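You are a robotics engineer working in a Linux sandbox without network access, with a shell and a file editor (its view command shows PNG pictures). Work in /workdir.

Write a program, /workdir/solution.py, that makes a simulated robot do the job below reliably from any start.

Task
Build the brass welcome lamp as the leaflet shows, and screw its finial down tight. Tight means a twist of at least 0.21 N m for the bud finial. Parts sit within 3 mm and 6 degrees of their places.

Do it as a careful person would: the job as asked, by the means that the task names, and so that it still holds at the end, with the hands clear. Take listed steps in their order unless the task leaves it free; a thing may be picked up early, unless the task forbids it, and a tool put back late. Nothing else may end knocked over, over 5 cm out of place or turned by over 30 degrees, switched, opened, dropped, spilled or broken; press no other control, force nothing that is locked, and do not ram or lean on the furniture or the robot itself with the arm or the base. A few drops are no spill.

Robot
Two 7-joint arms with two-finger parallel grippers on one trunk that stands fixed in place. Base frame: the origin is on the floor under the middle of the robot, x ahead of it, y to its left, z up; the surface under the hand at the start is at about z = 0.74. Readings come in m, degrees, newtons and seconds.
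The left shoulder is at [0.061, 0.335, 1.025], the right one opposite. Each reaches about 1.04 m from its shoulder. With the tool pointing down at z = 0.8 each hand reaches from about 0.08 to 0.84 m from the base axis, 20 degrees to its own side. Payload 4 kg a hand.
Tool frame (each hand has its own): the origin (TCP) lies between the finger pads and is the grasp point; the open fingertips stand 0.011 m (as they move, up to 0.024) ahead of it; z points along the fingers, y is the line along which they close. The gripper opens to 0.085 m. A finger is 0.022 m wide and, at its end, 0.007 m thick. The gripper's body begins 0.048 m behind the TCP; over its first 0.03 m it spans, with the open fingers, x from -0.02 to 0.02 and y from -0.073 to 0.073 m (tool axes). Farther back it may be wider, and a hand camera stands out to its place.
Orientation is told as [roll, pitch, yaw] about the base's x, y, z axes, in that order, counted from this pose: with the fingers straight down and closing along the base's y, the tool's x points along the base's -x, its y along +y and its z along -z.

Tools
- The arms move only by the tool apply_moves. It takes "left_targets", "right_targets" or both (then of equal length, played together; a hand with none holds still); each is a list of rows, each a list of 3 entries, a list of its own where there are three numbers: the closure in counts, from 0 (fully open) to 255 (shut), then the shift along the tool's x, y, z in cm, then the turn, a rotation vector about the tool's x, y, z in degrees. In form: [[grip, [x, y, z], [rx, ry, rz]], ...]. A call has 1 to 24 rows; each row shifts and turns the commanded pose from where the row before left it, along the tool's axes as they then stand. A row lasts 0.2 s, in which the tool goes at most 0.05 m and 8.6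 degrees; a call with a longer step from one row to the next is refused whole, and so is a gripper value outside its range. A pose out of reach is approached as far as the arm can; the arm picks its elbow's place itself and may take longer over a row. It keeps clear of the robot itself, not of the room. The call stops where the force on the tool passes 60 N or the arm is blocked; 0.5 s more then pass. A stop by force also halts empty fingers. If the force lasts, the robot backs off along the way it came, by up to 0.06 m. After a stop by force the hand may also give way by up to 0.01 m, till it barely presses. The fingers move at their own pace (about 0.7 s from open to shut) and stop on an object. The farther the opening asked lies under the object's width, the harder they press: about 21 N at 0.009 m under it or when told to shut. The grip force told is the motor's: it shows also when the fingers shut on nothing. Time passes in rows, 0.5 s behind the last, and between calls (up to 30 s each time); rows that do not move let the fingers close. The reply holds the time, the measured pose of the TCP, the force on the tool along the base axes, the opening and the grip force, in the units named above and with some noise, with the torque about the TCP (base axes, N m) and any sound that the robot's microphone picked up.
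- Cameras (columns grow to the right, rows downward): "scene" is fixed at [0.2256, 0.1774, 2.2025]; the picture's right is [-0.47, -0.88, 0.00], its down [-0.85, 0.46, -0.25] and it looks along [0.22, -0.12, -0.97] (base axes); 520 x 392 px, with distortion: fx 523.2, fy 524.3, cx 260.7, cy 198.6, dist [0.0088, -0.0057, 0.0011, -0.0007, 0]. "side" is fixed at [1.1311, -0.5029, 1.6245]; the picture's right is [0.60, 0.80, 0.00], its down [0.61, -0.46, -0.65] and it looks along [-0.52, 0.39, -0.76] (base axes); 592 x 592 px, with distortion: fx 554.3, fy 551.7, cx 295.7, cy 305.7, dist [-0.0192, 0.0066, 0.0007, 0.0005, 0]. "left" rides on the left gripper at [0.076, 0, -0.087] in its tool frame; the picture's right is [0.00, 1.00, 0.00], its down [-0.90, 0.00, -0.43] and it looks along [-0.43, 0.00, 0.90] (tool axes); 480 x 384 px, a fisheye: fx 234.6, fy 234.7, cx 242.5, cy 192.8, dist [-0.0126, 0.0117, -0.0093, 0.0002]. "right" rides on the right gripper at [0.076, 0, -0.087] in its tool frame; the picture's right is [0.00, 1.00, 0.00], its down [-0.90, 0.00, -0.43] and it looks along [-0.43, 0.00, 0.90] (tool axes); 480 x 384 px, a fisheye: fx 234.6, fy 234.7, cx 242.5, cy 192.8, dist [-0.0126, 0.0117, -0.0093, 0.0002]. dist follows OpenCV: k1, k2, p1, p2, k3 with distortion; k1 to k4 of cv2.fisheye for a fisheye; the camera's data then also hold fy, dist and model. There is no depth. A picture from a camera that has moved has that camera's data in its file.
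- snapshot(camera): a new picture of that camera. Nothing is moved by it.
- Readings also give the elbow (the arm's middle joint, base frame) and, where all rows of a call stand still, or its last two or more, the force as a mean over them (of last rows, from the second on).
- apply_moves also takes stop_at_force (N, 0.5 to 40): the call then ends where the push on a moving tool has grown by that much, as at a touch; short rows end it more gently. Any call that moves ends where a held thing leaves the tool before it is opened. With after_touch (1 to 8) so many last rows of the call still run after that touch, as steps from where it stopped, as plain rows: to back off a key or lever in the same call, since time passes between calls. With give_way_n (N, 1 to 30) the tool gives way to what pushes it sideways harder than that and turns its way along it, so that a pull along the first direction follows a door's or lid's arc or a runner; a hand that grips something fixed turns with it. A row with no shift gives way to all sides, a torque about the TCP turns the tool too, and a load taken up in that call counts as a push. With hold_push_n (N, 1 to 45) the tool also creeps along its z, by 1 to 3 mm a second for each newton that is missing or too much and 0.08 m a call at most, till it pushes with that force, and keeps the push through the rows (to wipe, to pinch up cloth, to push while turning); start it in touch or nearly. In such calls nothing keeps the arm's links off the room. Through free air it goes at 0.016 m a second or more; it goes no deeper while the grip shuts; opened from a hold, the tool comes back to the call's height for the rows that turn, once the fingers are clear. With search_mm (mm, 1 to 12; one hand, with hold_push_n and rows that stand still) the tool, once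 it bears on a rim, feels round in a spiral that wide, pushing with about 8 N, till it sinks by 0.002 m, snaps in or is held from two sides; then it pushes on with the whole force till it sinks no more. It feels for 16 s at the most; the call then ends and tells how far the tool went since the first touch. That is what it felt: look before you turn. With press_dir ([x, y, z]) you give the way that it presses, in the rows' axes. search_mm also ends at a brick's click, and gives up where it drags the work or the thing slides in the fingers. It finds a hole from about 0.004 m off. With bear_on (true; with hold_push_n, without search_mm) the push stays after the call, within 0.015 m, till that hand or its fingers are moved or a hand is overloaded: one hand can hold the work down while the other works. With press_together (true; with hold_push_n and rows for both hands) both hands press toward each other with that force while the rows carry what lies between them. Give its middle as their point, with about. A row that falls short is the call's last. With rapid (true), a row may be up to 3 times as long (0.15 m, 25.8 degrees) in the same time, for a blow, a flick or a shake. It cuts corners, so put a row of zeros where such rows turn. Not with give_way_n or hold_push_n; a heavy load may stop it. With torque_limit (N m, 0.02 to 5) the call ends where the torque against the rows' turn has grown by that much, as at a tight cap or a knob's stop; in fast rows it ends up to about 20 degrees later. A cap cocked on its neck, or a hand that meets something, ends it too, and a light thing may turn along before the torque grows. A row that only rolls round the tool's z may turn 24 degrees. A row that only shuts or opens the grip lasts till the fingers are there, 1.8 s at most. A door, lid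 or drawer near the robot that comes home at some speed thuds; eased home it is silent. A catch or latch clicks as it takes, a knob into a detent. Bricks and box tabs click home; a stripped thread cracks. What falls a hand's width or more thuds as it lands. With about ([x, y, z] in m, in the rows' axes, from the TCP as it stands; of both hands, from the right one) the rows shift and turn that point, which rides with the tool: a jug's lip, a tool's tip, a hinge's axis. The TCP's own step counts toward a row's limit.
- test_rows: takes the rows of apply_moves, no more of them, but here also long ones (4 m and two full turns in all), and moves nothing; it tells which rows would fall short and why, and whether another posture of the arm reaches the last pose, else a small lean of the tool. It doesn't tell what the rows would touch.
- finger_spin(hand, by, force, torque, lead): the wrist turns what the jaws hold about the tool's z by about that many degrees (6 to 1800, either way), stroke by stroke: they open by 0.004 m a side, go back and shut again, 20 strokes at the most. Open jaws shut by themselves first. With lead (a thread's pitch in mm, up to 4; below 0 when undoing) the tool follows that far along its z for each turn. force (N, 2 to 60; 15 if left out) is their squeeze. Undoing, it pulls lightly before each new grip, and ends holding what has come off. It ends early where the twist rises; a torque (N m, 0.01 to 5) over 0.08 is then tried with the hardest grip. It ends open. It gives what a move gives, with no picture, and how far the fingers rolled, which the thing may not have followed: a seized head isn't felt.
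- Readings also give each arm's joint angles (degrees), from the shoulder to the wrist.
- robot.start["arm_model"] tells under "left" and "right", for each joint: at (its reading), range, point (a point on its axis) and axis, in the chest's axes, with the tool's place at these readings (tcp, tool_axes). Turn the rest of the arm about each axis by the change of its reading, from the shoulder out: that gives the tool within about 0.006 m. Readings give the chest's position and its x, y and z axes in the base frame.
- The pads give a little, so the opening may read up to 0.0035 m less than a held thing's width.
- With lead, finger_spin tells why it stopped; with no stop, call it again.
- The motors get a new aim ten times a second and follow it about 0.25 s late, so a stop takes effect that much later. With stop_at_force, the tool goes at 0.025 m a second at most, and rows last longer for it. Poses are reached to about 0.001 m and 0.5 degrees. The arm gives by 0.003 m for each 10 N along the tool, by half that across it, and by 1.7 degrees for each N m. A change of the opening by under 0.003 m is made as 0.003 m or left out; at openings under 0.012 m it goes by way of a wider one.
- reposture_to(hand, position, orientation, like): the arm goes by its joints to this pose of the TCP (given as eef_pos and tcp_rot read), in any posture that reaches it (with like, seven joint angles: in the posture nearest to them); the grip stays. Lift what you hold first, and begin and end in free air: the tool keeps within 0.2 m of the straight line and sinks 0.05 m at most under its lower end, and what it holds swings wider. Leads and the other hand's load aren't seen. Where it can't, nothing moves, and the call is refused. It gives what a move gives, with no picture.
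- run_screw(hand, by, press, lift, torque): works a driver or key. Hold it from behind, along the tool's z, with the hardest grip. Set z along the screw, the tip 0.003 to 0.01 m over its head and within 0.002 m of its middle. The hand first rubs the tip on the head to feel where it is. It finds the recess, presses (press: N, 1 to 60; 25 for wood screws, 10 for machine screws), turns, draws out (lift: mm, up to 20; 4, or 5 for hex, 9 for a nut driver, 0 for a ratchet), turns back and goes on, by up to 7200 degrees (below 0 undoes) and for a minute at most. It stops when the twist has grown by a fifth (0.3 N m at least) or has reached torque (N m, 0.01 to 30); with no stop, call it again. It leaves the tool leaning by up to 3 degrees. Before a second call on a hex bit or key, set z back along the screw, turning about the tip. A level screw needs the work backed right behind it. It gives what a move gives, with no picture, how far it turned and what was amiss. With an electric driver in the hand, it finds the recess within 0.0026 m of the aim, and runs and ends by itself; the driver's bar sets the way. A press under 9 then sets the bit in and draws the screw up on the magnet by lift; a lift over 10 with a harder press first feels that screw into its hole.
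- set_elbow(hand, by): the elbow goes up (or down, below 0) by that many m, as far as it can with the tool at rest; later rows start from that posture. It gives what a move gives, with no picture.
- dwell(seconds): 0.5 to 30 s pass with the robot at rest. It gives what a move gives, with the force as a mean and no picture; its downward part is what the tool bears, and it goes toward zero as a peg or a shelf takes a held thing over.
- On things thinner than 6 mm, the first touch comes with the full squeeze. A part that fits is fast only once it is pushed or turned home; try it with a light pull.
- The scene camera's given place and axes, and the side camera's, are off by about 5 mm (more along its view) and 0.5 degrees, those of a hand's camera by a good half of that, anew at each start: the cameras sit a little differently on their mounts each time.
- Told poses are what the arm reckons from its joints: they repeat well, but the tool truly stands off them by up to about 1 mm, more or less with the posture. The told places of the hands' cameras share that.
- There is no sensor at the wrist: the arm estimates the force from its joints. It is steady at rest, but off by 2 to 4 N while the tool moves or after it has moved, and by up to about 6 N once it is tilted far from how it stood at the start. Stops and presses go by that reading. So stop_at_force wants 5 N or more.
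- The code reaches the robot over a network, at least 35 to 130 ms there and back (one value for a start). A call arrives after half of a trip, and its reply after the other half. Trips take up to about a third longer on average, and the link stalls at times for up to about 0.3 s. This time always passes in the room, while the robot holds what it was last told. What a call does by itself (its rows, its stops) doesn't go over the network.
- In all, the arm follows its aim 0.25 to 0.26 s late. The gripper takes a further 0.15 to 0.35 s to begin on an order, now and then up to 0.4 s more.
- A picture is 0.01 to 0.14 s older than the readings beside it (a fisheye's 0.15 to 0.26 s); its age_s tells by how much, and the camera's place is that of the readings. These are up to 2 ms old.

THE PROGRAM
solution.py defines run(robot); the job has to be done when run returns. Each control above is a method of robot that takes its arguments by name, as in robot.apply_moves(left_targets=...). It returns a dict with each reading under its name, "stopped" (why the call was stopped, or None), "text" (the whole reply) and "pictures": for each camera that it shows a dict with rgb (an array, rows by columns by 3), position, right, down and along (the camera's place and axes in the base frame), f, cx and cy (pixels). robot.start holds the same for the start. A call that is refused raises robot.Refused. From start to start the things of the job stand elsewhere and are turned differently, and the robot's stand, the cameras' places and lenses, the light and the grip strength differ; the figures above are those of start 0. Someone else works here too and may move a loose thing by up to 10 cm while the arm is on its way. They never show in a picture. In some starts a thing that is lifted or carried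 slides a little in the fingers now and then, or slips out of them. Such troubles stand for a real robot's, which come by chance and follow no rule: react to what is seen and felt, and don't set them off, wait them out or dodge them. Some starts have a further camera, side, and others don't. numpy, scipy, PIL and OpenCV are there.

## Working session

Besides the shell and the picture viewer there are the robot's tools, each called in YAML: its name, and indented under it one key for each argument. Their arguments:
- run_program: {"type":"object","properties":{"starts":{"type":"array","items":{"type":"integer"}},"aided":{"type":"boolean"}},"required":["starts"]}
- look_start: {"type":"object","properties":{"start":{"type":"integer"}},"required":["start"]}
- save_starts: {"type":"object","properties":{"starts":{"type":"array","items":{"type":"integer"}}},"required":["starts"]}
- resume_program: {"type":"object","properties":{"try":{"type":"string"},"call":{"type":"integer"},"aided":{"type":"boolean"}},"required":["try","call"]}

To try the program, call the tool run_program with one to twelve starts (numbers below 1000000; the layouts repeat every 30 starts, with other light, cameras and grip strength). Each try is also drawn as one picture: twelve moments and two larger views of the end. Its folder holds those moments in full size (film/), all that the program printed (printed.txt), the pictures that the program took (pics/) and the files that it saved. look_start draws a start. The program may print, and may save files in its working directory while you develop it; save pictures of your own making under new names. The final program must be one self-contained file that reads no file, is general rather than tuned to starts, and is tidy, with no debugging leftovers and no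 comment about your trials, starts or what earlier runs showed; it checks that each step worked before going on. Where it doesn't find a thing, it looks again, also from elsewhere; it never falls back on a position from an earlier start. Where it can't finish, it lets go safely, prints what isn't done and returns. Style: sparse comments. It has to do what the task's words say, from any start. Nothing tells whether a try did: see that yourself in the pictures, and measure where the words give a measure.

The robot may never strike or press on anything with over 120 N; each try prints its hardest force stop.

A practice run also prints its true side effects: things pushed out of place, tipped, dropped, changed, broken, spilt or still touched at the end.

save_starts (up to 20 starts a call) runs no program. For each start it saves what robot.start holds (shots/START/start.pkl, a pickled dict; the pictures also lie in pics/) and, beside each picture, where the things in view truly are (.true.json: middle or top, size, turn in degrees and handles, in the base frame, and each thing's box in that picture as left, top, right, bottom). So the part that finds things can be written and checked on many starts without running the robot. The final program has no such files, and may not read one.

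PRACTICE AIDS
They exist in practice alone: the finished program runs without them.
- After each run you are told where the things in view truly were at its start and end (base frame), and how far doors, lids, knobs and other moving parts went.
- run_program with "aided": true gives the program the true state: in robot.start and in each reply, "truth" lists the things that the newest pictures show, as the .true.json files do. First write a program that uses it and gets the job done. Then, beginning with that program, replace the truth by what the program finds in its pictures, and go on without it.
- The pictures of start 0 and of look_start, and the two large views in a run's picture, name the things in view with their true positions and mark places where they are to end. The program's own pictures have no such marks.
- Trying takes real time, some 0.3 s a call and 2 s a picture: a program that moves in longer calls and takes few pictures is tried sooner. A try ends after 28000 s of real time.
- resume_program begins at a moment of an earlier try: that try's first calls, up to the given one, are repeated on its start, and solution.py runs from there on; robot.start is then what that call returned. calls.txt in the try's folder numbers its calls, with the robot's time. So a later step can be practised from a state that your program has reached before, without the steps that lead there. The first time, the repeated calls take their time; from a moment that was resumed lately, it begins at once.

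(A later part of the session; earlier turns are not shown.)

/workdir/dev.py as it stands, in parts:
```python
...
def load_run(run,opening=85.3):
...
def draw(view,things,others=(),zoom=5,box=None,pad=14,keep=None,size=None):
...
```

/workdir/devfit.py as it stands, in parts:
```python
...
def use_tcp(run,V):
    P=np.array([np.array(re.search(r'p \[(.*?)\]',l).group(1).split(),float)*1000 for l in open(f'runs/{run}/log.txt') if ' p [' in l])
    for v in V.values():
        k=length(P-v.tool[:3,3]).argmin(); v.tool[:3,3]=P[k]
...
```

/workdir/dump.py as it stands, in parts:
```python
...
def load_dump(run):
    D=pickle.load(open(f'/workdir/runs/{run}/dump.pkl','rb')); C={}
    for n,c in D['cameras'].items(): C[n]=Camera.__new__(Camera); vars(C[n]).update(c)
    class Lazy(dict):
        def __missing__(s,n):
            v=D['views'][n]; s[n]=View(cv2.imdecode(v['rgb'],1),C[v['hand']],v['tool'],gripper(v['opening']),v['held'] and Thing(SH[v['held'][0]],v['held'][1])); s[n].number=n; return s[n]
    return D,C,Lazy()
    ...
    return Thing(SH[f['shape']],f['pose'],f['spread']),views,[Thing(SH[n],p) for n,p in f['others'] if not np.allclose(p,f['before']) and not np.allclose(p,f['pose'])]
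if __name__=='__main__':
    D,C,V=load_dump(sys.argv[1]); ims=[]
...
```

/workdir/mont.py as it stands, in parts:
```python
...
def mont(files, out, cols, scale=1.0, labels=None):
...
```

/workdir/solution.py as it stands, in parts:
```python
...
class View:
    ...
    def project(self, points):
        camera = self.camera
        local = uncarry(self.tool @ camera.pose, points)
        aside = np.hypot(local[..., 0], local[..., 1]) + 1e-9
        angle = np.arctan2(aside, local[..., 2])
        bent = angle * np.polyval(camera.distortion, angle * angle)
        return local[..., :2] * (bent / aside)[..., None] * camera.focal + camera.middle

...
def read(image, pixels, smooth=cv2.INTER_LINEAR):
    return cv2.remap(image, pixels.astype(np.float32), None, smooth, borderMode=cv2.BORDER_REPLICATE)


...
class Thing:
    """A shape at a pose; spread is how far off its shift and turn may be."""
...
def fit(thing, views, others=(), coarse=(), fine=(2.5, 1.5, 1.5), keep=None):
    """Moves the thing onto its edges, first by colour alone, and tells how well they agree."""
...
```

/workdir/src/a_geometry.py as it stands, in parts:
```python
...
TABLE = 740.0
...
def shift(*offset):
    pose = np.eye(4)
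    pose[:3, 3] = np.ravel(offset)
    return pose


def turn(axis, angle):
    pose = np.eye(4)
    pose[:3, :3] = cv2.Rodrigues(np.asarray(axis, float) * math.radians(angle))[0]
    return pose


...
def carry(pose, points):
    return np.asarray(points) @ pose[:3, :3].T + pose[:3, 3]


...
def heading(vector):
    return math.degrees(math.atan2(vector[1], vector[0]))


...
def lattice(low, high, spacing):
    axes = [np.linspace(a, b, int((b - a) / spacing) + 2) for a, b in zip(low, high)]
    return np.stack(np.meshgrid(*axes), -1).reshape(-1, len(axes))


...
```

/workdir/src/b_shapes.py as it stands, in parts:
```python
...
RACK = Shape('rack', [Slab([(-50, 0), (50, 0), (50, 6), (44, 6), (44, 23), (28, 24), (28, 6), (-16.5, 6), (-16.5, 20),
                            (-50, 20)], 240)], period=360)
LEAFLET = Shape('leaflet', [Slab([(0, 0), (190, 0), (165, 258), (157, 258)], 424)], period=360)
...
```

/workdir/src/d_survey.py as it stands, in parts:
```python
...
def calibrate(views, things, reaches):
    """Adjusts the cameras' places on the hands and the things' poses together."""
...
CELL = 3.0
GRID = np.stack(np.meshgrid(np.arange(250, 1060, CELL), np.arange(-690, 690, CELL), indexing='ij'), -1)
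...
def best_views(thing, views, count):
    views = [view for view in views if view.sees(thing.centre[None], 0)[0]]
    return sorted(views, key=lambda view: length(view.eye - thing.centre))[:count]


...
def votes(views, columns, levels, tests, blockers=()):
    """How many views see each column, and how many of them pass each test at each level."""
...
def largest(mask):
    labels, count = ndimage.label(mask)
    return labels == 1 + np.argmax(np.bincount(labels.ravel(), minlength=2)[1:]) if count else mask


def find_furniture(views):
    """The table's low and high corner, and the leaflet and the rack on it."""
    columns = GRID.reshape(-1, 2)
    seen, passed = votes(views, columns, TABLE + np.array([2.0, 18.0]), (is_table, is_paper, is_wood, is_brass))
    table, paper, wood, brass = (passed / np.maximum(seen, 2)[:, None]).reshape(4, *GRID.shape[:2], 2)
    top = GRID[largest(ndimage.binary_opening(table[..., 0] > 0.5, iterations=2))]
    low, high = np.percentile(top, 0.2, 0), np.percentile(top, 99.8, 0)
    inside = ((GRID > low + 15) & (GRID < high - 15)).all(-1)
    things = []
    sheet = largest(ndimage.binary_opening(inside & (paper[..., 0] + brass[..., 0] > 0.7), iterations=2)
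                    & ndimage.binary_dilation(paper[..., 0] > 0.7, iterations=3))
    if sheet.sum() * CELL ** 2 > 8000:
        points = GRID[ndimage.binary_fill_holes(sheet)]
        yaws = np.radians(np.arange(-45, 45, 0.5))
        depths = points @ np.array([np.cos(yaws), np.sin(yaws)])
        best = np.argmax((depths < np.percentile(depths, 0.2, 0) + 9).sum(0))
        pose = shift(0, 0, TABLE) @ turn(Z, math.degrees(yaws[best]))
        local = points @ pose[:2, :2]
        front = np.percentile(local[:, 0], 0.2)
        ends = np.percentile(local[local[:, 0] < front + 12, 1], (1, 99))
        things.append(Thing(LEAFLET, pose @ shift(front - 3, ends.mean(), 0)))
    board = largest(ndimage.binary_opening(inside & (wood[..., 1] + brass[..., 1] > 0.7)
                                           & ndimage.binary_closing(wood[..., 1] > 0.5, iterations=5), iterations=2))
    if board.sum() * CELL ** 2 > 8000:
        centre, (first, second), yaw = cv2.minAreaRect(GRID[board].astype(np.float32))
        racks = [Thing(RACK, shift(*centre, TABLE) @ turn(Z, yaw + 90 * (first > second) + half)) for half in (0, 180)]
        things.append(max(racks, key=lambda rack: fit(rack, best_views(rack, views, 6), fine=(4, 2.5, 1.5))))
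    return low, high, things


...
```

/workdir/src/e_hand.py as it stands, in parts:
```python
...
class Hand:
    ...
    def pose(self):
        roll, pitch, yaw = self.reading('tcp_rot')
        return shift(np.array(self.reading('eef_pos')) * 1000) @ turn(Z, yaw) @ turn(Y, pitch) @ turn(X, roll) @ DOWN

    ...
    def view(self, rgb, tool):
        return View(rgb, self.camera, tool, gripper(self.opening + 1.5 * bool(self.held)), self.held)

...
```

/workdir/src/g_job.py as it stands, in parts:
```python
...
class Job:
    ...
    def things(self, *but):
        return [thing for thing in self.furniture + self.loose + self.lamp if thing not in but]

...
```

```bash
cd /workdir && python3 - <<'EOF'
import re
p='src/d_survey.py'; s=open(p).read()
old=s[s.index("        racks = [Thing(RACK"):s.index("    return low, high, things")]
new='''        things.append(find_rack(shift(*centre, TABLE) @ turn(Z, yaw + 90 * (first > second)), views))
'''
s=s.replace(old,new)
s=s.replace('''def find_furniture(views):''','''def find_rack(pose, views):
    """The rack near that pose, whose row of dark slots tells which way round it stands."""
    views = best_views(Thing(RACK, pose), views, 6)
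    row = np.array([(-33, y, 20) for y in range(-100, 101, 20)])

    def contrast(pose):
        light = np.array([read(view.maps, view.project(carry(pose, [row])))[0, :, 0] for view in views])
        return light[:, 1::2].mean() - light[:, ::2].mean()

    rack = Thing(RACK, max((pose @ turn(Z, half) @ shift(*offset, 0) for half in (0, 180)
                            for offset in lattice((-12, -12), (12, 12), 2.5)), key=contrast))
    fit(rack, views, fine=(4, 2.5, 1.5))
    return rack


def find_furniture(views):''')
open(p,'w').write(s)
EOF
cat > t10.py <<'EOF'
from devfit import *
ims=[]
for k in range(10):
    run=f'011_start{k}'
    M,V=load_run(run); use_tcp(run,V); V=list(V.values())
    calibrate(V,[],(14,10,6,3,2,1.5))
    low,high,F=find_furniture(V)
    r=[f for f in F if f.shape is RACK]
    if not r: print(run,'no rack'); continue
    r=r[0]; print(run,r.pose[:3,3],heading(r.pose[:3,0]))
    ims.append(draw(best_views(r,V,1)[0],[r],size=(300,420)))
mont(ims,'v/d.png',5)
EOF
python3 t10.py
```

```text
011_start0 [ 513.06 -301.72  740.01] -1.1711332189519201
011_start1 [ 525.14 -385.84  740.09] -3.09502292568421
011_start2 [ 490.02 -310.27  739.88] -0.2227392034163723
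011_start3 [ 497.67 -249.2   739.88] 1.6447082818260894
011_start4 [ 440.83 -160.27  739.9 ] -0.07014143464548736
011_start5 [ 438.96 -309.57  739.85] -0.16269660314882747
011_start6 [ 488.78 -260.28  740.03] -0.19041106312361464
011_start7 [ 439.86 -310.57  740.  ] -0.6333017633702016
011_start8 [ 540.86 -210.57  739.97] -0.0019931941194925033
011_start9 [ 491.06 -260.84  740.04] 0.06890231823480057
```

View /workdir/v/d.png

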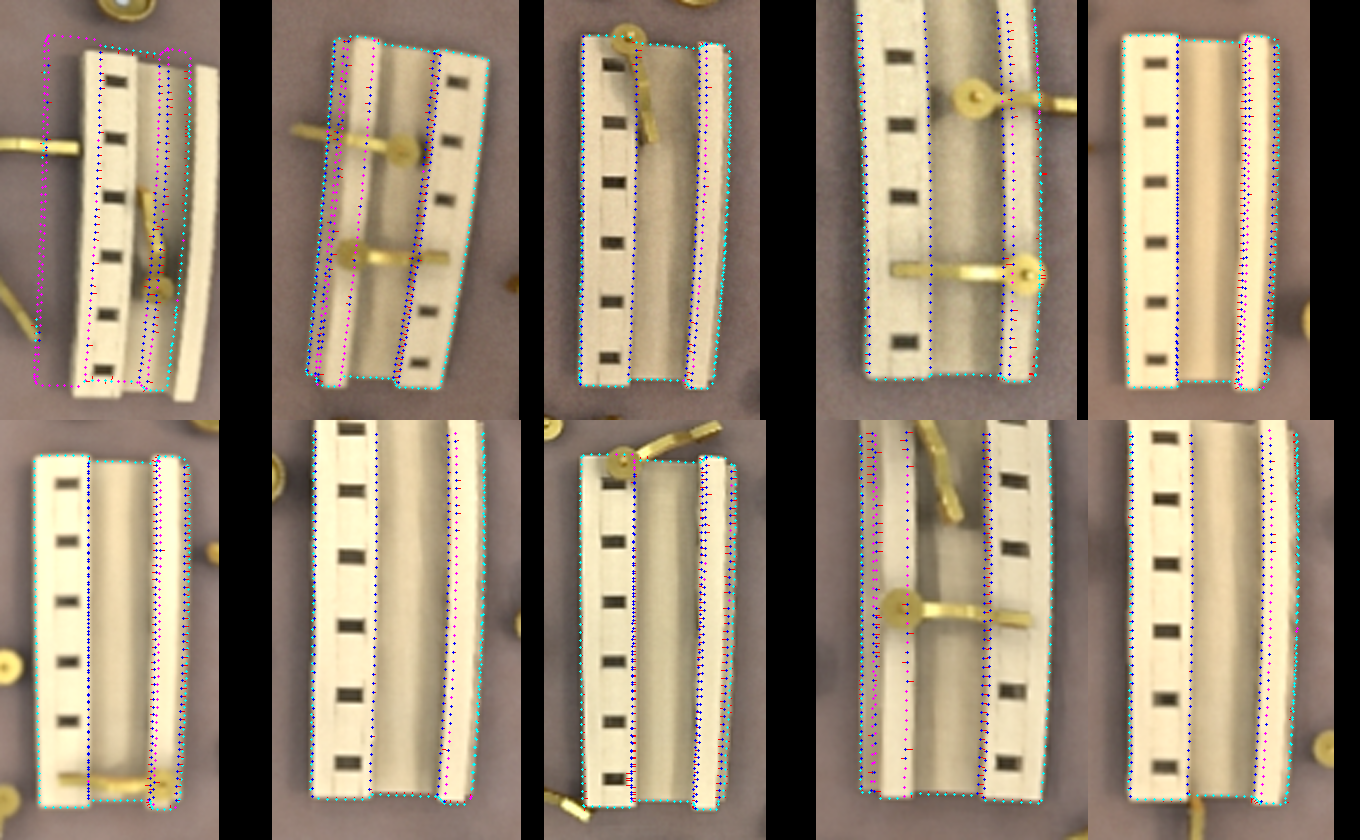

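```bash
cd /workdir && python3 - <<'EOF'
p='src/d_survey.py'; s=open(p).read()
old=s[s.index("def find_rack"):s.index("def find_furniture")]
new='''def find_rack(pose, views):
    """The rack near that pose, placed by its row of dark slots."""
    views = best_views(Thing(RACK, pose), views, 6)
    slots = [(-33, y, 20) for y in range(-100, 101, 40)]
    wood = [(-33, y, 20) for y in (-114, -80, -40, 0, 40, 80, 114)] + [(36, y, 23) for y in (-110, 0, 110)]
    poses = [pose @ turn(Z, half + yaw) @ shift(*offset, 0) for half in (0, 180) for yaw in range(-6, 7, 2)
             for offset in lattice((-33, -24), (33, 24), 3.0)]
    points = np.array([carry(pose, slots + wood) for pose in poses])
    light = sum(read(view.maps, view.project(points))[..., 0] for view in views)
    rack = Thing(RACK, poses[np.argmax(light[:, len(slots):].mean(1) - light[:, :len(slots)].mean(1))])
    fit(rack, views, fine=(4, 2.5, 1.5))
    return rack


'''
s=s.replace(old,new)
open(p,'w').write(s)
EOF
time python3 t10.py
```

```text
011_start0 [ 541.35 -310.44  739.94] -0.2518410909612771
011_start1 [ 525.12 -385.85  740.09] -3.0956065905136962
011_start2 [ 490.01 -310.27  739.88] -0.2194295477735185
011_start3 [ 497.67 -249.21  739.88] 1.6429851297897005
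011_start4 [ 440.82 -160.27  739.9 ] -0.0677651353486628
011_start5 [ 438.96 -309.56  739.85] -0.15944273136042783
011_start6 [ 488.76 -260.26  740.03] -0.19567199577690314
011_start7 [ 440.69 -310.59  740.11] -0.005666681790219017
011_start8 [ 540.72 -210.58  739.93] 0.01547682306565916
011_start9 [ 491.06 -260.84  740.04] 0.07519824395561081
real	0m30.839s
user	0m30.368s
sys	0m1.218s
```

```bash
cd /workdir && f() { awk "/STEP .* call $2 /,/SETBACK/" runs/020_start$1/log.txt | cut -c1-${3:-170} | tail -${4:-9}; echo; }; f 2 709 260 5; f 2 1242 260 5; f 2 119 170 5; f 6 149 170 12; f 3 903 170 12; f 4 287 170 6
```

```text
fit 142 check_hold hub cap score 0.61 at [11.3 -0.5 20.8] moved [ 0.4 -0.4  1.3  0.6  1.7 -0.4] doubt [0.85, 0.4, 1.34]
fit 143 check_hold hub cap score 0.82 at [10.8  0.  19.3] moved [-0.1  0.1 -0.1 -0.  -0.7 -0. ] doubt [0.33, 0.34, 0.47]
fit 144 check_hold hub cap score 0.82 at [10.8  0.1 19.3] moved [ 0.   0.  -0.1  0.  -0.1 -0. ] doubt [0.32, 0.34, 0.47]
 .730 l appl 24  t1057 [385.8 341.  908.1] F [ 0.5 -0.6  1.3] w51.2 M [-0.08, -0.11, -0.12]  row 4 (left hand): the held thing left the tool 
SETBACK the left hand lost what it held

fit 236 check_hold oil cup score 0.66 at [-6.9 -0.2 35.6] moved [ 0.7 -0.  -1.6  0.1 -0.4  0. ] doubt [1.23, 0.49, 1.25]
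fit 237 check_hold oil cup score 0.57 at [-7.6 -0.2 37. ] moved [-0.  -0.  -0.2 -0.  -0.2 -0. ] doubt [0.4, 0.36, 0.5]
fit 238 check_hold oil cup score 0.65 at [-6.9 -0.2 35.6] moved [ 0.  0. -0. -0.  0. -0.] doubt [0.4, 0.32, 0.47]
 .1262 r appl 24  t2009 [ 782.6 -344.   987.7] F [-0.6 -0.2 -0.2] w26.5 M [0.06, 0.13, -0.12] q [-12  51  17  44  -2  70 -32] [ -6  50   0  44  13  70 -39] row 7 (right hand): the held thing left the tool heard: thud
SETBACK the right hand lost what it held

 .124 r appl 1  t211 [ 505.5 -153.   847. ] F [ 0.7  1.7 -0.4] w43.7 M [-0.31, 0.13, 0.18] q [ 23  54 -41  86  59  91  25] [ 1 49  0 85 36 73 42]  
 .126 r appl 4  t212 [ 540.  -133.2  846.2] F [-2.1 -0.4 -0.6] w43.7 M [0.01, -0.27, -0.23] q [ 22  57 -39  77  60  93  31] [ 3 53  0 76 36 76 46]  
 .127 r appl 1  t213 [ 539.9 -133.1  846.6] F [-2.2 -0.5 -0.6] w43.7 M [0.01, -0.29, -0.24] q [ 22  57 -39  77  60  93  31] [ 3 53  0 76 36 76 46]  
fit 12 grasp bell sleeve score 0.04 at [ 515.7 -132.2  739.9] moved [-1.   2.1  0.   0.   0.   0. ] doubt [1.53, 1.29, 0.4]
SETBACK the bell sleeve is not where it was expected

 .158 l appl 1  t245 [690.8  72.9 845.8] F [ 0.4 -2.6  0.9] w43.7 M [0.54, -0.16, -0.07]   
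fit 21 grasp bell sleeve score 0.79 at [712.8  67.3 739.8] moved [-0.6 -0.  -0.  -0.  -0.   0. ] doubt [0.25, 0.46, 0.34]
 .160 l appl 2  t246 [710.4  77.7 845.7] F [-1.5 -1.  -0.3] w43.7 M [0.13, -0.2, 0.13]   
 .161 l appl 11 {'stop_at_force': 8} t249 [710.8  76.9 792.8] F [ 0.2 -1.5  3.7] w43.7 M [0.45, -0.05, 0.1]   
 .162 l appl 4 {'stop_at_force': 6} t250 [710.   78.6 786.8] F [-0.4 -1.8  0.7] w43.7 M [0.28, -0.15, 0.08]   
 .163 l appl 1  t251 [710.   78.3 787.5] F [-0.3 -2.3  0.4] w43.7 M [0.27, -0.14, 0.09]   
fit 22 grasp bell sleeve score 0.51 at [712.8  67.2 739.8] moved [ 0. -0. -0. -0. -0.  0.] doubt [0.25, 0.45, 0.34]
 .165 l appl 1  t252 [710.1  77.1 785.2] F [ 0.5 -1.5  1. ] w43.7 M [0.24, -0.04, 0.1]   
 .166 l appl 1  t253 [710.   78.2 786.7] F [-0.5 -0.8  0.9] w43.7 M [0.16, -0.21, 0.05]   
 .167 l appl 1  t254 [709.9  78.2 785.3] F [-0.7 -1.   0.5] w43.7 M [0.17, -0.17, 0.1]   
 .168 l appl 1  t255 [709.9  78.3 785.3] F [-0.6 -0.9  0.4] w17.6 M [0.15, -0.16, 0.1]   
SETBACK the fingers did not shut on the bell sleeve

 .909 l appl 1  t1231 [394.2 448.2 822.8] F [0.4 0.6 0.9] w73.1 M [-0.32, 0.32, 0.14]   
 .911 l appl 4  t1232 [405.5 487.4 823.4] F [ 0.5 -0.2  1.3] w73.1 M [-0.12, 0.18, 0.06]   
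 .912 l appl 1  t1233 [405.4 487.4 823.4] F [ 0.4 -0.2  1.2] w73.1 M [-0.12, 0.18, 0.05]   
fit 164 grasp hub cap score 0.69 at [399.1 467.8 740.2] moved [ 0.4 -0.7  0.1  0.   0.  -0. ] doubt [0.35, 0.29, 0.34]
 .914 l appl 3  t1234 [399.8 467.3 823. ] F [0.3 1.4 1.9] w73.1 M [-0.24, 0.0, 0.21]   
 .915 l appl 11 {'stop_at_force': 8} t1237 [399.9 467.8 768.8] F [ 0.9 -0.2  2.6] w73.1 M [-0.12, 0.07, 0.01]   
 .916 l appl 3 {'stop_at_force': 6} t1238 [400.2 467.7 764.7] F [ 0.2 -0.4  1.8] w73.1 M [0.18, 0.13, 0.08]   
 .917 l appl 1  t1239 [400.2 467.3 764.8] F [-0.2 -0.1  1.7] w73.1 M [0.16, 0.02, 0.08]   
fit 165 grasp hub cap score 0.45 at [399.1 467.8 740.3] moved [ 0.  -0.   0.1 -0.   0.  -0. ] doubt [0.35, 0.29, 0.33]
 .919 l appl 1  t1240 [400.2 467.2 762.9] F [0.6 0.  1.7] w73.1 M [-0.07, 0.0, 0.17]   
 .920 l appl 1  t1241 [400.4 467.1 763.6] F [1.  0.1 2. ] w51.1 M [-0.13, 0.13, -0.1]   
SETBACK the fingers did not shut on the hub cap

 .296 l appl 2  t446 [391.1 591.9 821.1] F [2.4 1.8 0. ] w85.3 M [0.13, 0.42, 0.36]   
 .297 l appl 11 {'stop_at_force': 8} t449 [391.3 592.3 767.6] F [0.3 0.4 1.4] w85.3 M [0.22, 0.17, 0.38]   
 .298 l appl 4 {'stop_at_force': 6} t450 [391.5 591.5 762.2] F [1.3 0.9 1.9] w85.3 M [0.12, 0.26, 0.46]   
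 .299 l appl 1  t451 [391.4 591.5 762.2] F [1.4 0.8 1.9] w85.3 M [0.12, 0.26, 0.46]   
fit 55 grasp hub score 0.29 at [391.5 592.1 740. ] moved [ 0.  -0.1  0.   0.  -0.  -0.2] doubt [0.32, 0.45, 0.26]
SETBACK the hub is not where it was expected
```

```bash
cd /workdir && f() { awk "/STEP .* call $2 /,/SETBACK/" runs/020_start$1/log.txt | cut -c1-${3:-170} | tail -${4:-9}; echo; }; f 4 577 200 10; awk '/SETBACK the right hand did not/,/^survey/' runs/020_start4/log.txt | grep -v "appl 1 " | cut -c1-700 | head -32 | cut -c1-200;  grep '^survey' runs/020_start4/log.txt | tail -3 | cut -c1-600
```

```text
peck 0 0 off line [ 0.   0.6 -9.7]
 .617 r appl 9 {'stop_at_force': 6} t872 [538.1 111.1 907.3] F [-1.   1.1  3.5] w6.7 M [0.14, 0.08, -0.03]   
seated [ 0.1 -0.2  2.4]
 .618 r appl 7 {'stop_at_force': 9} t874 [538.4 111.  907.2] F [-2.2 -0.1  9.7] w6.7 M [0.11, 0.25, -0.02]   
seated [ 0.4 -0.3  2.3]
 .619 r appl 7 {'stop_at_force': 12} t876 [538.3 111.3 906.6] F [-2.7 -1.6 15.7] w6.7 M [0.08, 0.14, 0.01]   
seated [ 0.3 -0.   1.7]
 .620 r appl 1  t878 [538.1 110.8 907.1] F [-1.  -0.8 -1.6] w19.1 M [0.17, -0.12, -0.07]   
 .621 r appl 5  t879 [537.8 111.1 933.4] F [ 1.3  0.2 -1.4] w19.1 M [0.05, 0.24, -0.07]   
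SETBACK the right hand did not get through: None

SETBACK the right hand did not get through: None
STEP survey call 621 cpu 56 clock 472
 .622 r appl 3  t881 [538.3 110.8 965. ] F [-2.4 -1.1 -1.2] w19.1 M [0.33, -0.32, -0.12]   
 .623 r appl 20  t885 [ 380.2 -479.7 1109.8] F [-1.9  0.1 -0.4] w19.1 M [0.12, -0.2, -0.02] q [-10   5 -17  90   1  85 -27] [-25   5   0  89   0  85 -25]  
 .624 r repo 0  t887 [ 380.4 -479.4 1109.8] F [-1.5  1.  -0.3] w19.1 M [-0.01, -0.16, -0.13]   
 .626 l appl 14  t892 [ 480.3  494.9 1045.1] F [-2.3  0.4  0.5] w85.3 M [0.03, -0.15, 0.13] q [ 32  21 -16  82   6  78 107] [ 21  20   0  82   0  78 112]  
 .629 l appl 7  t895 [ 479.4  344.8 1044.8] F [-0.1  2.2  0.8] w85.3 M [-0.1, 0.24, 0.14] q [ 17  17 -20  88   6  76  86] [ 2 16  0 88  0 76 92]  
 .632 l appl 7  t898 [ 480.   195.1 1044.4] F [ 0.1  1.3 -0.1] w85.3 M [0.01, 0.21, 0.15] q [ -1  21 -24  83   8  78  65] [-18  19   0  84   0  77  72]  
 .635 l appl 7  t901 [ 479.5   44.7 1044. ] F [0.4 0.4 1.2] w85.3 M [0.19, 0.33, 0.12] q [-20  30 -25  69  12  83  47] [-34  28   0  70   0  82  56]  
 .638 l appl 24  t908 [ 600.    44.8 1045. ] F [-1.1  1.2  1.2] w85.3 M [0.01, 0.11, 0.02] q [ -33   45   15   40  -11   96 -113] [ -28   45    0   40    0   95 -118]  
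 .642 l appl 7  t912 [ 599.2  195.3 1045.4] F [-0.3 -0.5  0.6] w85.3 M [0.18, 0.2, 0.25] q [-22  35  16  58  -9  88 -98] [ -14   35    0   57    0   88 -104]  
 .645 l appl 7  t914 [ 599.2  345.  1045. ] F [-0.5  0.   1.1] w85.3 M [0.23, 0.01, 0.01] q [ -7  32  18  63  -9  86 -82] [  2  32   0  62   0  85 -88]  
 .648 l appl 7  t918 [ 600.   495.4 1044.7] F [ 0.6 -1.   0.9] w85.3 M [0.24, 0.29, 0.16] q [  9  37  18  55 -11  89 -66] [ 17  37   0  55   0  89 -73]  
 .651 l appl 14  t922 [ 379.8  480.5 1110.2] F [-0.6 -1.3  0.4] w85.3 M [0.37, 0.12, 0.18]   
 .652 l repo 0  t923 [ 380.   480.6 1110.1] F [-0.6 -1.2  0.4] w85.3 M [0.36, 0.12, 0.18]   
 .654 r appl 14  t929 [ 479.5 -495.3 1045.6] F [-0.9 -0.3  0.2] w84.7 M [0.08, -0.11, 0.04]   
 .657 r appl 7  t932 [ 479.7 -344.6 1044.3] F [-2.  -1.9 -1.8] w84.7 M [0.38, -0.29, -0.11] q [-14  17  16  88  -5  76 -88] [ -2  16   0  88   0  76 -92]  
 .660 r appl 7  t935 [ 479.7 -194.2 1044.8] F [-0.4 -0.9 -0.7] w84.7 M [0.13, -0.15, -0.12] q [  4  20  20  83  -7  78 -66] [ 18  19   0  84   0  78 -72]  
 .663 r appl 7  t938 [ 479.8  -44.9 1044.8] F [-0.5 -1.3 -1.4] w84.7 M [0.34, -0.14, -0.02] q [ 22  29  22  70 -10  83 -48] [ 34  28   0  70   0  82 -56]  
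 .666 r appl 24  t944 [ 600.2  -44.8 1045.3] F [-0.9 -0.8 -0.8] w84.7 M [0.31, -0.14, -0.09] q [ 34  45 -18  40  12  96 112] [ 28  45   0  39   0  96 118]  
 .670 r appl 7  t948 [ 599.4 -195.  1045.1] F [-1.8 -1.8 -2.9] w84.7 M [0.36, -0.22, -0.1] q [ 23  36 -19  58  11  88  97] [ 14  35   0  57   0  88 104]  
 .673 r appl 7  t951 [ 599.6 -345.4 1044.7] F [-0.4 -0.9 -1.3] w84.7 M [0.28, 0.14, -0.14] q [  8  33 -20  62  11  86  81] [-2 33  0 62  0 86 89]  
 .676 r appl 7  t954 [ 600.4 -495.  1044.4] F [ 0.   0.  -0.1] w84.7 M [0.05, -0.04, -0.01] q [ -8  37 -20  56  12  89  65] [-17  36   0  55   0  88  73]  
survey [('oil cup', 632, -206, 753, 0.99, 0), ('oil cup', 529, -230, 753, 0.98, 0), ('oil cup', 633, -340, 753, 0.93, 0), ('oil cup', 608, -70, 753, 0.92, 0), ('oil cup', 750, -146, 753, 0.86, 0), ('o
survey [('oil cup', 632, -206, 753, 0.99, 0), ('oil cup', 529, -230, 753, 0.98, 0), ('oil cup', 633, -340, 753, 0.93, 0), ('oil cup', 608, -70, 753, 0.92, 0), ('oil cup', 750, -146, 753, 0.86, 0), ('oil cup', 602, 7, 753, 0.83, 0), ('spool sleeve', 669, 228, 763, 0.77, 0), ('small dish', 646, 532, 750, 0.76, 0), ('hub cap', 410, 344, 747, 0.74, 0), ('finial', 510, 535, 756, 0.67, 90), ('arm', 425, -353, 752, 0.57, 16)] [array([-2.7,  0.3,  3.8,  0.2, -0.2, -0.2]), array([ 2.6,  0.1, -3.7, -0.1, -0. , -0. ])] [array([ 277., -666.]), array([1018.,  684.])] [('leaflet', array([745.6, 233.1]), 5),
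survey [('oil cup', 529, -230, 753, 0.98, 0), ('oil cup', 632, -206, 753, 0.98, 0), ('oil cup', 750, -146, 753, 0.97, 0), ('oil cup', 633, -339, 753, 0.91, 0), ('oil cup', 608, -70, 753, 0.87, 0), ('oil cup', 602, 7, 753, 0.82, 0), ('small dish', 646, 532, 750, 0.77, 0), ('spool sleeve', 669, 228, 763, 0.75, 0), ('hub cap', 410, 344, 747, 0.72, 0), ('finial', 509, 535, 756, 0.66, 90), ('arm', 481, -399, 751, 0.6, 16)] [array([-2.7,  0.3,  3.8,  0.2, -0.2, -0.2]), array([ 2.6,  0.1, -3.7, -0.1, -0. , -0. ])] [array([ 277., -675.]), array([1018.,  687.])] [('leaflet', array([759.6,  88.5]), 7), 
survey [('oil cup', 632, -206, 753, 1.01, 0), ('oil cup', 634, -339, 753, 0.97, 0), ('oil cup', 750, -146, 753, 0.96, 0), ('oil cup', 529, -230, 753, 0.93, 0), ('oil cup', 608, -70, 753, 0.88, 0), ('oil cup', 602, 7, 753, 0.85, 0), ('spool sleeve', 669, 228, 763, 0.76, 0), ('small dish', 646, 533, 750, 0.71, 0), ('finial', 510, 536, 756, 0.71, 90), ('hub cap', 410, 344, 747, 0.7, 0), ('arm', 481, -399, 751, 0.58, 16)] [array([-2.7,  0.3,  3.8,  0.2, -0.2, -0.2]), array([ 2.6,  0.1, -3.7, -0.1, -0. , -0. ])] [array([ 277., -672.]), array([1018.,  687.])] [('leaflet', array([758.4,  91.2]), 6), 
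```

```bash
cd /workdir && ls runs/020_start4/ runs/020_start4/film; tail -30 runs/020_start4/printed.txt | cut -c1-300
```

```text
runs/020_start4/:
calls.txt
dump.pkl
film
film.png
log.txt
pics
printed.txt
solution.py
states.pkl

runs/020_start4/film:
00_0s.png
01_46s.png
02_88s.png
03_134s.png
04_186s.png
05_268s.png
06_380s.png
07_539s.png
08_744s.png
09_869s.png
10_1020s.png
11_1158s.png
Not done:  9
```

```bash
cd /workdir && for r in runs/020*; do echo $r; grep '^survey' $r/log.txt | grep -o "\[array(\[ *[0-9]*\., *-[0-9]*\.\]).*" | sed 's/array//g' | cut -c1-140; done
```

```text
runs/020_start0
[([ 382., -621.]), ([1057.,  582.])] [('leaflet', ([850.6, -99.2]), -2), ('rack', ([ 513.9, -310.8]), 180)]
[([ 382., -618.]), ([1057.,  582.])] [('leaflet', ([850. , -70.1]), -2), ('rack', ([ 518.6, -310.4]), 0)]
[([ 382., -618.]), ([1057.,  582.])] [('leaflet', ([849. , -97.4]), -2), ('rack', ([ 518.6, -310.4]), 0)]
[([ 382., -618.]), ([1057.,  582.])] [('leaflet', ([848.7, -95.5]), -2), ('rack', ([ 518.7, -310.5]), 0)]
[([ 382., -621.]), ([1057.,  582.])] [('leaflet', ([850.3, -69.6]), -3), ('rack', ([ 535.3, -310.2]), 0)]
runs/020_start2
[([ 334., -621.]), ([1027.,  579.])] [('leaflet', ([791.1, -60.6]), -2), ('rack', ([ 490.3, -310.9]), 0)]
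[([ 331., -621.]), ([1030.,  579.])] [('leaflet', ([791.7,   7.7]), -1), ('rack', ([ 490.4, -311.3]), 0)]
[([ 331., -621.]), ([1030.,  579.])] [('leaflet', ([790.4, -78.4]), 0), ('rack', ([ 490.3, -311.3]), 0)]
[([ 331., -621.]), ([1030.,  579.])] [('leaflet', ([791. , -78.2]), -1), ('rack', ([ 490.4, -311.2]), 0)]
[([ 331., -621.]), ([1030.,  579.])] [('leaflet', ([790.4, -79.6]), -2), ('rack', ([ 490.6, -311. ]), 0)]
runs/020_start3
[([ 331., -570.]), ([1027.,  630.])] [('leaflet', ([782.1, -64.7]), -2), ('rack', ([ 505. , -248.7]), -178)]
[([ 331., -570.]), ([1030.,  630.])] [('leaflet', ([784.1,  22.7]), -2), ('rack', ([ 497. , -248.9]), 2)]
[([ 331., -567.]), ([1027.,  630.])] [('leaflet', ([782.1, -67.6]), -2), ('rack', ([ 504.7, -248.8]), -178)]
[([ 331., -570.]), ([1027.,  630.])] [('leaflet', ([782.2, -61.7]), -2), ('rack', ([ 504.6, -248.5]), -178)]
[([ 331., -570.]), ([1030.,  630.])] [('leaflet', ([784. ,  22.7]), -2), ('rack', ([ 497. , -248.8]), 2)]
runs/020_start4
[([ 280., -678.]), ([1015.,  687.])] [('leaflet', ([760.4,  85.8]), 6), ('rack', ([ 441. , -160.4]), 0)]
[([ 277., -669.]), ([1021.,  687.])] [('leaflet', ([758.1,  91.2]), 6), ('rack', ([ 440.1, -160.6]), 0)]
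[([ 277., -666.]), ([1018.,  684.])] [('leaflet', ([745.6, 233.1]), 5), ('rack', ([ 440. , -161.2]), 0)]
[([ 277., -675.]), ([1018.,  687.])] [('leaflet', ([759.6,  88.5]), 7), ('rack', ([ 440.3, -160.9]), 0)]
[([ 277., -672.]), ([1018.,  687.])] [('leaflet', ([758.4,  91.2]), 6), ('rack', ([ 440.2, -160.7]), 0)]
runs/020_start5
[([ 280., -618.]), ([1018.,  579.])] [('leaflet', ([747.9, -90.5]), 0), ('rack', ([ 437.7, -309.6]), 0)]
[([ 280., -618.]), ([1018.,  579.])] [('leaflet', ([747.8, -91.4]), 0), ('rack', ([ 439.2, -309.7]), 0)]
[([ 280., -618.]), ([1021.,  579.])] [('leaflet', ([ 747.2, -178.8]), -1), ('rack', ([ 439.4, -310. ]), 0)]
[([ 280., -618.]), ([1021.,  579.])] [('leaflet', ([748.1, -91.4]), 0), ('rack', ([ 439.3, -309.9]), 0)]
runs/020_start6
[([ 331., -567.]), ([1027.,  630.])] [('leaflet', ([809.5,   6.5]), 2), ('rack', ([ 488.1, -260.2]), 0)]
[([ 331., -570.]), ([1027.,  630.])] [('leaflet', ([810.1,   3.4]), 2), ('rack', ([ 489.9, -260.3]), 0)]
[([ 331., -570.]), ([1027.,  630.])] [('leaflet', ([813. , -80.1]), 1), ('rack', ([ 490.1, -260.4]), 0)]
[([ 331., -570.]), ([1027.,  630.])] [('leaflet', ([810.3,   6.6]), 2), ('rack', ([ 490.1, -260.1]), 0)]
[([ 331., -570.]), ([1027.,  630.])] [('leaflet', ([810.1,   3.4]), 2), ('rack', ([ 489.9, -260. ]), 0)]
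```

```bash
cd /workdir && cat >> dump.py <<'EOF'
def surveys(run):
    """lists of the views of each survey"""
    D,C,V=load_dump(run); L=open(f'/workdir/runs/{run}/log.txt').read().split('\n'); out=[]; last=0
    for l in L:
        if l.startswith(' .'): last=int(l.split()[0][1:])
        if l.startswith('survey'): out.append([n for n in sorted(D['views']) if n<=last+1][-16:])
    return D,C,V,out
EOF
python3 - <<'EOF'
s=open('/workdir/dump.py').read()
a=s.index("if __name__=="); b=s.index("def surveys")
open('/workdir/dump.py','w').write(s[:a]+s[b:]+s[a:b])
EOF
cat > t11.py <<'EOF'
from dump import *
ims=[]
for run,ks in (('020_start4',(0,2)),('020_start3',(0,1)),('020_start2',(0,1)),('020_start6',(0,2))):
    D,C,V,S=surveys(run)
    for k in ks:
        views=[V[n] for n in S[k]]
        columns = GRID.reshape(-1, 2)
        seen, passed = votes(views, columns, TABLE + np.array([2.0, 18.0]), (is_table, is_paper, is_wood, is_brass))
        table, paper, wood, brass = (passed / np.maximum(seen, 2)[:, None]).reshape(4, *GRID.shape[:2], 2)
        im=(np.dstack([paper[...,0],brass[...,0],table[...,0]*0.5])*255).astype(np.uint8)
        low,high,F=find_furniture(views)
        for p in carry(F[0].pose,[[0,-212,0],[0,212,0]]): cv2.circle(im,(int((p[1]+690)/3),int((p[0]-250)/3)),3,(255,255,255),-1)
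        ims.append(im)
mont(ims,'v/d.png',2)
EOF
python3 t11.py
```

```text
(no output)
```

View /workdir/v/d.png

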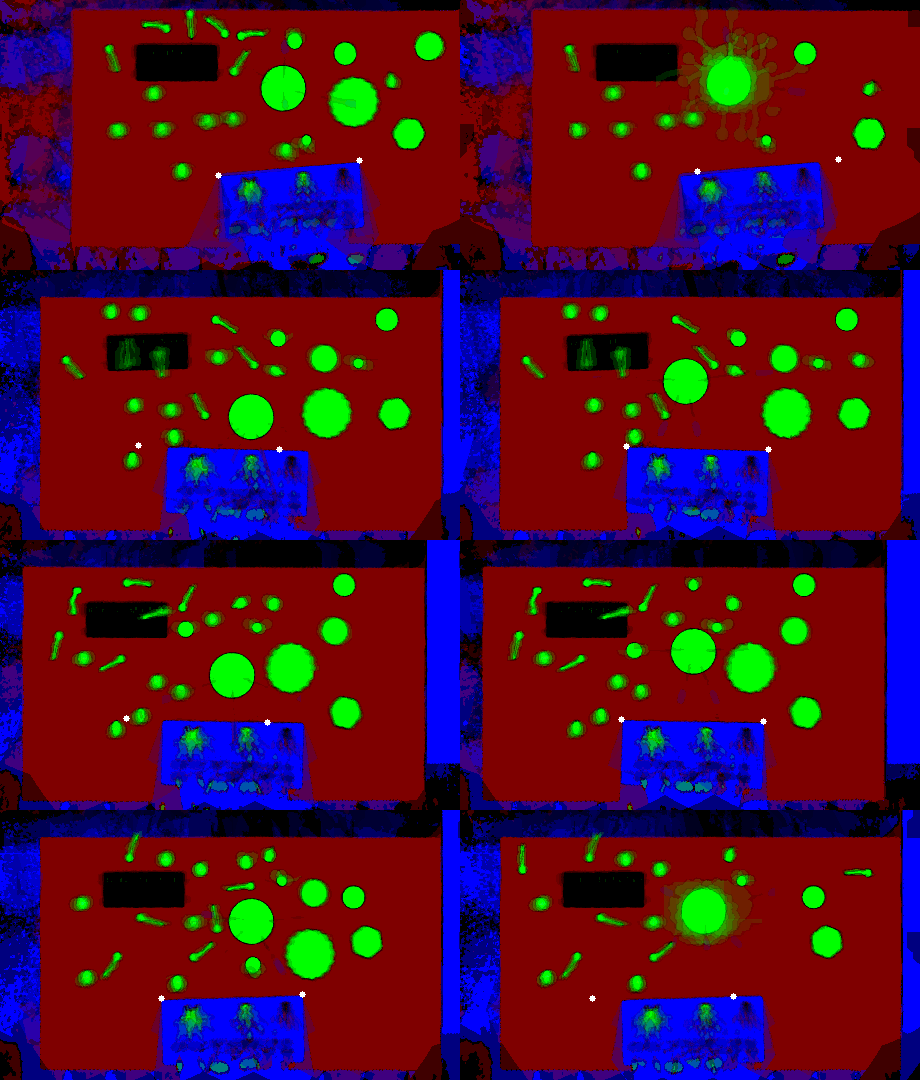

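```bash
cd /workdir && python3 - <<'EOF'
p='src/d_survey.py'; s=open(p).read()
old=s[s.index("    things = []\n    sheet = "):s.index("    board = largest(")]
new='''    things = find_leaflet(np.where(inside, paper[..., 0] - table[..., 0], -1))
'''
s=s.replace(old,new)
s=s.replace('''def find_rack(''','''def find_leaflet(likeness):
    """The leaflet, if there is one, by its lower edge and corners on a map of how much the table looks like paper."""
    cells, matches = np.stack(np.mgrid[-50:51, -85:86], -1) * CELL, []
    for yaw in range(-20, 21):
        x, y = np.moveaxis(cells @ turn(Z, yaw)[:2, :2], -1, 0)
        gap = np.maximum(-x, np.abs(y) - LEAFLET.high[1])
        pattern = np.float32(np.sign(-gap) * (np.abs(gap) < 15) * (x < 45))
        _, score, _, (j, i) = cv2.minMaxLoc(cv2.filter2D(likeness, -1, pattern / np.abs(pattern).sum()))
        matches.append((score, yaw, i, j))
    score, yaw, i, j = max(matches)
    return [Thing(LEAFLET, shift(*GRID[i, j], TABLE) @ turn(Z, yaw))] if score > 0.4 else []


def find_rack(''')
open(p,'w').write(s)
EOF
cat > t11.py <<'EOF'
from dump import *
for run in sorted(os.path.basename(r) for r in glob.glob('runs/020*')):
    D,C,V,S=surveys(run); print(run)
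    for k in range(len(S)):
        t=time.time(); low,high,F=find_furniture([V[n] for n in S[k]])
        print('   ',[(f.shape.name,f.pose[:2,3].round().tolist(),round(heading(f.pose[:3,0]))) for f in F], '%.1f'%(time.time()-t))
EOF
python3 t11.py
```

```text
020_start0
    [('leaflet', [853.0, -69.0], -2), ('rack', [540.0, -310.0], 0)] 3.4
    [('leaflet', [853.0, -72.0], -2), ('rack', [540.0, -311.0], 0)] 3.4
    [('leaflet', [853.0, -69.0], -2), ('rack', [540.0, -310.0], 0)] 3.4
    [('leaflet', [853.0, -69.0], -2), ('rack', [540.0, -311.0], 0)] 3.4
    [('leaflet', [853.0, -69.0], -3), ('rack', [540.0, -310.0], 0)] 3.4
020_start2
    [('leaflet', [793.0, 6.0], 0), ('rack', [490.0, -311.0], 0)] 3.2
    [('leaflet', [793.0, 9.0], 0), ('rack', [490.0, -311.0], 0)] 3.1
    [('leaflet', [793.0, 9.0], -1), ('rack', [490.0, -311.0], 0)] 2.9
    [('leaflet', [793.0, 6.0], 0), ('rack', [490.0, -311.0], 0)] 3.0
    [('leaflet', [793.0, 9.0], 0), ('rack', [491.0, -311.0], 0)] 2.9
020_start3
    [('leaflet', [787.0, 21.0], -1), ('rack', [497.0, -249.0], 2)] 2.8
    [('leaflet', [787.0, 24.0], -2), ('rack', [497.0, -249.0], 2)] 2.5
    [('leaflet', [787.0, 21.0], -1), ('rack', [497.0, -249.0], 2)] 2.2
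    [('leaflet', [787.0, 21.0], -1), ('rack', [497.0, -249.0], 2)] 2.7
    [('leaflet', [787.0, 21.0], -1), ('rack', [497.0, -249.0], 2)] 3.1
020_start4
    [('leaflet', [751.0, 177.0], 5), ('rack', [440.0, -161.0], 0)] 3.2
    [('leaflet', [751.0, 177.0], 5), ('rack', [440.0, -161.0], 0)] 3.1
    [('leaflet', [751.0, 177.0], 5), ('rack', [440.0, -161.0], 0)] 3.2
    [('leaflet', [751.0, 177.0], 5), ('rack', [440.0, -161.0], 0)] 3.2
    [('leaflet', [751.0, 177.0], 5), ('rack', [440.0, -161.0], 0)] 3.2
020_start5
    [('leaflet', [748.0, -90.0], 0), ('rack', [439.0, -310.0], 0)] 3.0
    [('leaflet', [748.0, -90.0], 0), ('rack', [439.0, -310.0], 0)] 2.8
    [('leaflet', [748.0, -90.0], 0), ('rack', [439.0, -310.0], 0)] 3.2
    [('leaflet', [748.0, -90.0], 0), ('rack', [439.0, -310.0], 0)] 3.1
020_start6
    [('leaflet', [811.0, 6.0], 2), ('rack', [490.0, -260.0], 0)] 3.2
    [('leaflet', [811.0, 6.0], 2), ('rack', [490.0, -260.0], 0)] 3.1
    [('leaflet', [811.0, 6.0], 2), ('rack', [490.0, -260.0], 0)] 2.9
    [('leaflet', [811.0, 6.0], 2), ('rack', [490.0, -260.0], 0)] 3.0
    [('leaflet', [811.0, 6.0], 2), ('rack', [490.0, -260.0], 0)] 2.9
```

```bash
cd /workdir && cat > t12.py <<'EOF'
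import sys,glob,re,numpy as np
np.set_printoptions(precision=1,suppress=True,linewidth=200)
vec=lambda s:np.array([float(x) for x in s[s.index('[')+1:s.index(']')].split()])
for d in sorted(g for a in sys.argv[2:] for g in glob.glob(f'/workdir/runs/{a}*')):
    L=open(d+'/log.txt').read().split('\n'); cur=None
    for l in L:
        if l.startswith('ADD'): cur=dict(name=l[4:].split(' [')[0],hand='L' if ' left ' in l else 'R',p=[],s=[])
        elif cur and l.startswith('fit') and 'check_hold' in l: cur['hold']=vec(l); cur['hs']=l.split('score ')[1][:4]; cur['k']=l.split()[1]
        elif cur and l.startswith('fit') and ' aim ' in l: cur['as']=l.split('score ')[1][:4]
        elif cur and l.startswith('peck'): cur['p'].append((l.split()[1:3],vec(l)))
        elif cur and l.startswith('seated'): cur['s'].append(vec(l))
        elif cur and l.startswith('PLACED'):
            if re.match(sys.argv[1],cur['name']): print(d[-10:],cur['name'][:6],cur['hand'],cur['k'],cur['hold'],cur['hs'],cur['as'],' '.join('%s,%s:%.1f'%(*a,v[2]) for a,v in cur['p']),'seat',[float(s[2]) for s in cur['s']],vec(l))
            cur=None
EOF
python3 t12.py arm 018 020
```

```text
020_start2 arm L 66 [-14.6   0.1  40.1] 0.72 0.83 0,0:-8.9 seat [0.9] [ 0.5  0.1 -0.2  0.   0.2 -0.1]
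020_start2 arm R 77 [-18.3   0.5  39.9] 0.80 0.81 0,0:-1.3 1,0:-1.2 -1,0:-9.0 seat [-0.7] [ 0.4 -0.1  0.1 -0.4  0.4 -0.9]
020_start2 arm R 88 [16.3  0.2 40.8] 0.74 0.74 0,0:-9.0 seat [-0.0] [ 0.8  0.6 -0.2  0.2 -0.5  0. ]
020_start2 arm R 99 [-4.   0.1 46.8] 0.60 0.78 0,0:0.4 1,0:0.4 -1,0:-7.8 seat [0.3] [ 0.3 -0.7 -0.1  0.3  0.1 -0.4]
020_start2 arm L 110 [24.6  0.2 44.7] 0.77 0.72 0,0:-8.8 seat [1.1] [ 1.5 -0.2 -0.3 -0.2 -0.6  0. ]
020_start2 arm R 138 [15.8  0.1 42.2] 0.73 0.72 0,0:-8.5 seat [-1.1] [-1.   0.3 -0.3  0.2  0.5 -0. ]
020_start3 arm R 107 [-15.8   0.4  41.8] 0.66 0.81 0,0:-9.0 seat [-0.2] [-0.3  0.6 -0.1  0.   0.2  0.1]
020_start3 arm R 118 [-16.7   0.9  41.5] 0.62 0.81 0,0:-0.8 1,0:-0.6 -1,0:-8.7 seat [-1.2] [-0.2  0.9 -0.2 -0.2  0.  -0.2]
020_start3 arm R 129 [-8.9 -0.6 43.1] 0.69 0.86 0,0:0.7 1,0:-7.0 seat [0.6] [-0.   0.2  0.  -0.2 -0.6  0.9]
020_start3 arm L 140 [-16.1   0.   42.3] 0.65 0.79 0,0:-0.9 1,0:-0.9 -1,0:-8.3 seat [-1.2] [-0.5 -0.4 -0.2  0.2 -0.1 -0.4]
020_start3 arm R 151 [25.  -0.3 45.5] 0.81 0.69 0,0:-9.1 seat [-1.0] [-0.7  1.3 -0.3  0.4  0.2  0.2]
020_start3 arm R 162 [-22.9   0.6  43.1] 0.65 0.76 0,0:-0.0 1,0:0.7 -1,0:-7.8 seat [0.4] [ 0.4 -0.2 -0.2 -0.   0.1  0.2]
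020_start4 arm L 76 [14.4  0.3 44. ] 0.63 0.69 0,0:-8.6 seat [-1.4] [ 1.2 -1.  -0.4 -0.5 -0.2  0. ]
020_start4 arm L 87 [15.6 -0.2 43.9] 0.71 0.66 0,0:-9.4 seat [-2.0] [ 1.3 -0.2 -0.4 -0.1 -0.8  0.1]
020_start4 arm L 98 [-9.9 -0.  45. ] 0.55 0.76 0,0:-7.9 seat [0.7] [-1.  -1.5 -0.1  0.4 -0.2 -0.6]
020_start4 arm L 109 [-17.   -0.1  41.7] 0.61 0.69 0,0:-8.7 seat [-0.6] [ 0.6 -0.6 -0.1  0.5 -0.1 -0.2]
020_start5 arm R 71 [-16.1   0.3  42.7] 0.60 0.80 0,0:-1.0 1,0:-0.4 -1,0:-9.3 seat [-0.6] [ 0.6  0.2  0.  -0.5  0.4 -0.1]
020_start5 arm L 82 [-16.5   0.1  41.8] 0.64 0.81 0,0:-0.5 1,0:-0.3 -1,0:-8.5 seat [-0.6] [ 0.  -0.7 -0.2  0.3  0.1  0.1]
020_start5 arm R 93 [-15.7  -0.2  47.9] 0.54 0.69 0,0:-7.7 seat [0.8] [ 1.  -1.2 -0.   0.3 -0.1  0.4]
020_start5 arm R 104 [-8.8  0.1 43.6] 0.53 0.76 0,0:-7.1 seat [0.7] [-0.2 -0.2 -0.   0.  -0.1  0.1]
020_start5 arm R 115 [14.9 -0.2 43.8] 0.72 0.64 0,0:-7.7 seat [-1.4] [ 1.3 -0.5 -0.3  0.4 -0.7 -0. ]
020_start5 arm L 143 [-15.6   0.2  41.7] 0.65 0.79 0,0:-8.4 seat [0.8] [ 0.2 -0.2 -0.2 -0.   0.1  0.5]
```

```bash
cd /workdir && cat fake.py; cat truth.py | head -20
```

```text
"""planner check without the robot"""
from devfit import *
note=lambda *a:print(*a)
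import dev; dev.note=note
class FakeRobot:
    def __init__(s,n): s.start=pickle.load(open(f'shots/{n%30}/start.pkl','rb'))
def job_from(run):
    M,V=load_run(run); use_tcp(run,V); V=list(V.values())
    f=f'v/world_{run}.pkl'
    S={s.name:s for s in list(KIT)+[RACK,LEAFLET]}
    if not os.path.exists(f):
        calibrate(V,[],(14,10,6,3,2,1.5)); low,high,F=find_furniture(V); P=find_parts(V,low,high,F,KIT)
        pickle.dump((low,high,[(t.shape.name,t.pose,t.spread) for t in F+P]),open(f,'wb'))
    low,high,T=pickle.load(open(f,'rb')); T=[Thing(S[n],p,s) for n,p,s in T]
    j=Job(FakeRobot(int(run.split('start')[1]))); j.table=(low,high)
    j.furniture=[t for t in T if t.shape in (RACK,LEAFLET)]; j.lamp=[Thing(FOOT,shift(*t.pose[:2,3],TABLE)) for t in T if t.shape is FOOT]; j.loose=[t for t in T if t.shape in KIT and t.shape is not FOOT]
    return j
if __name__=='__main__':
    h=Hand(FakeRobot(0),'left'); print(h.posture(h.pose),h.reading('joint angles'),h.posture(h.home))
    for r in sys.argv[1:]:
        j=job_from(r); t=time.time(); j.site=j.choose_site(); here=j.lamp[0].pose[:2,3]
        print(r,here,j.site,'%.1fs'%(time.time()-t),'lane',[p.shape.name for p in j.loose if gap_to_lane(outline_of(p),here,j.site).min()<76]); t=time.time()
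        print('  shut in',[(p.shape.name,p.centre.round()) for p in j.loose if not j.can_take(p,p)],'%.1fs'%(time.time()-t))
import json,glob,numpy as np
def truth(s):
    out=[]
    for f in sorted(glob.glob(f'shots/{s}/pics/*.true.json')):
        for t in json.load(open(f))['things']:
            if not any(o['name']==t['name'] and o['centre']==t['centre'] for o in out): out.append(t)
    return out
```

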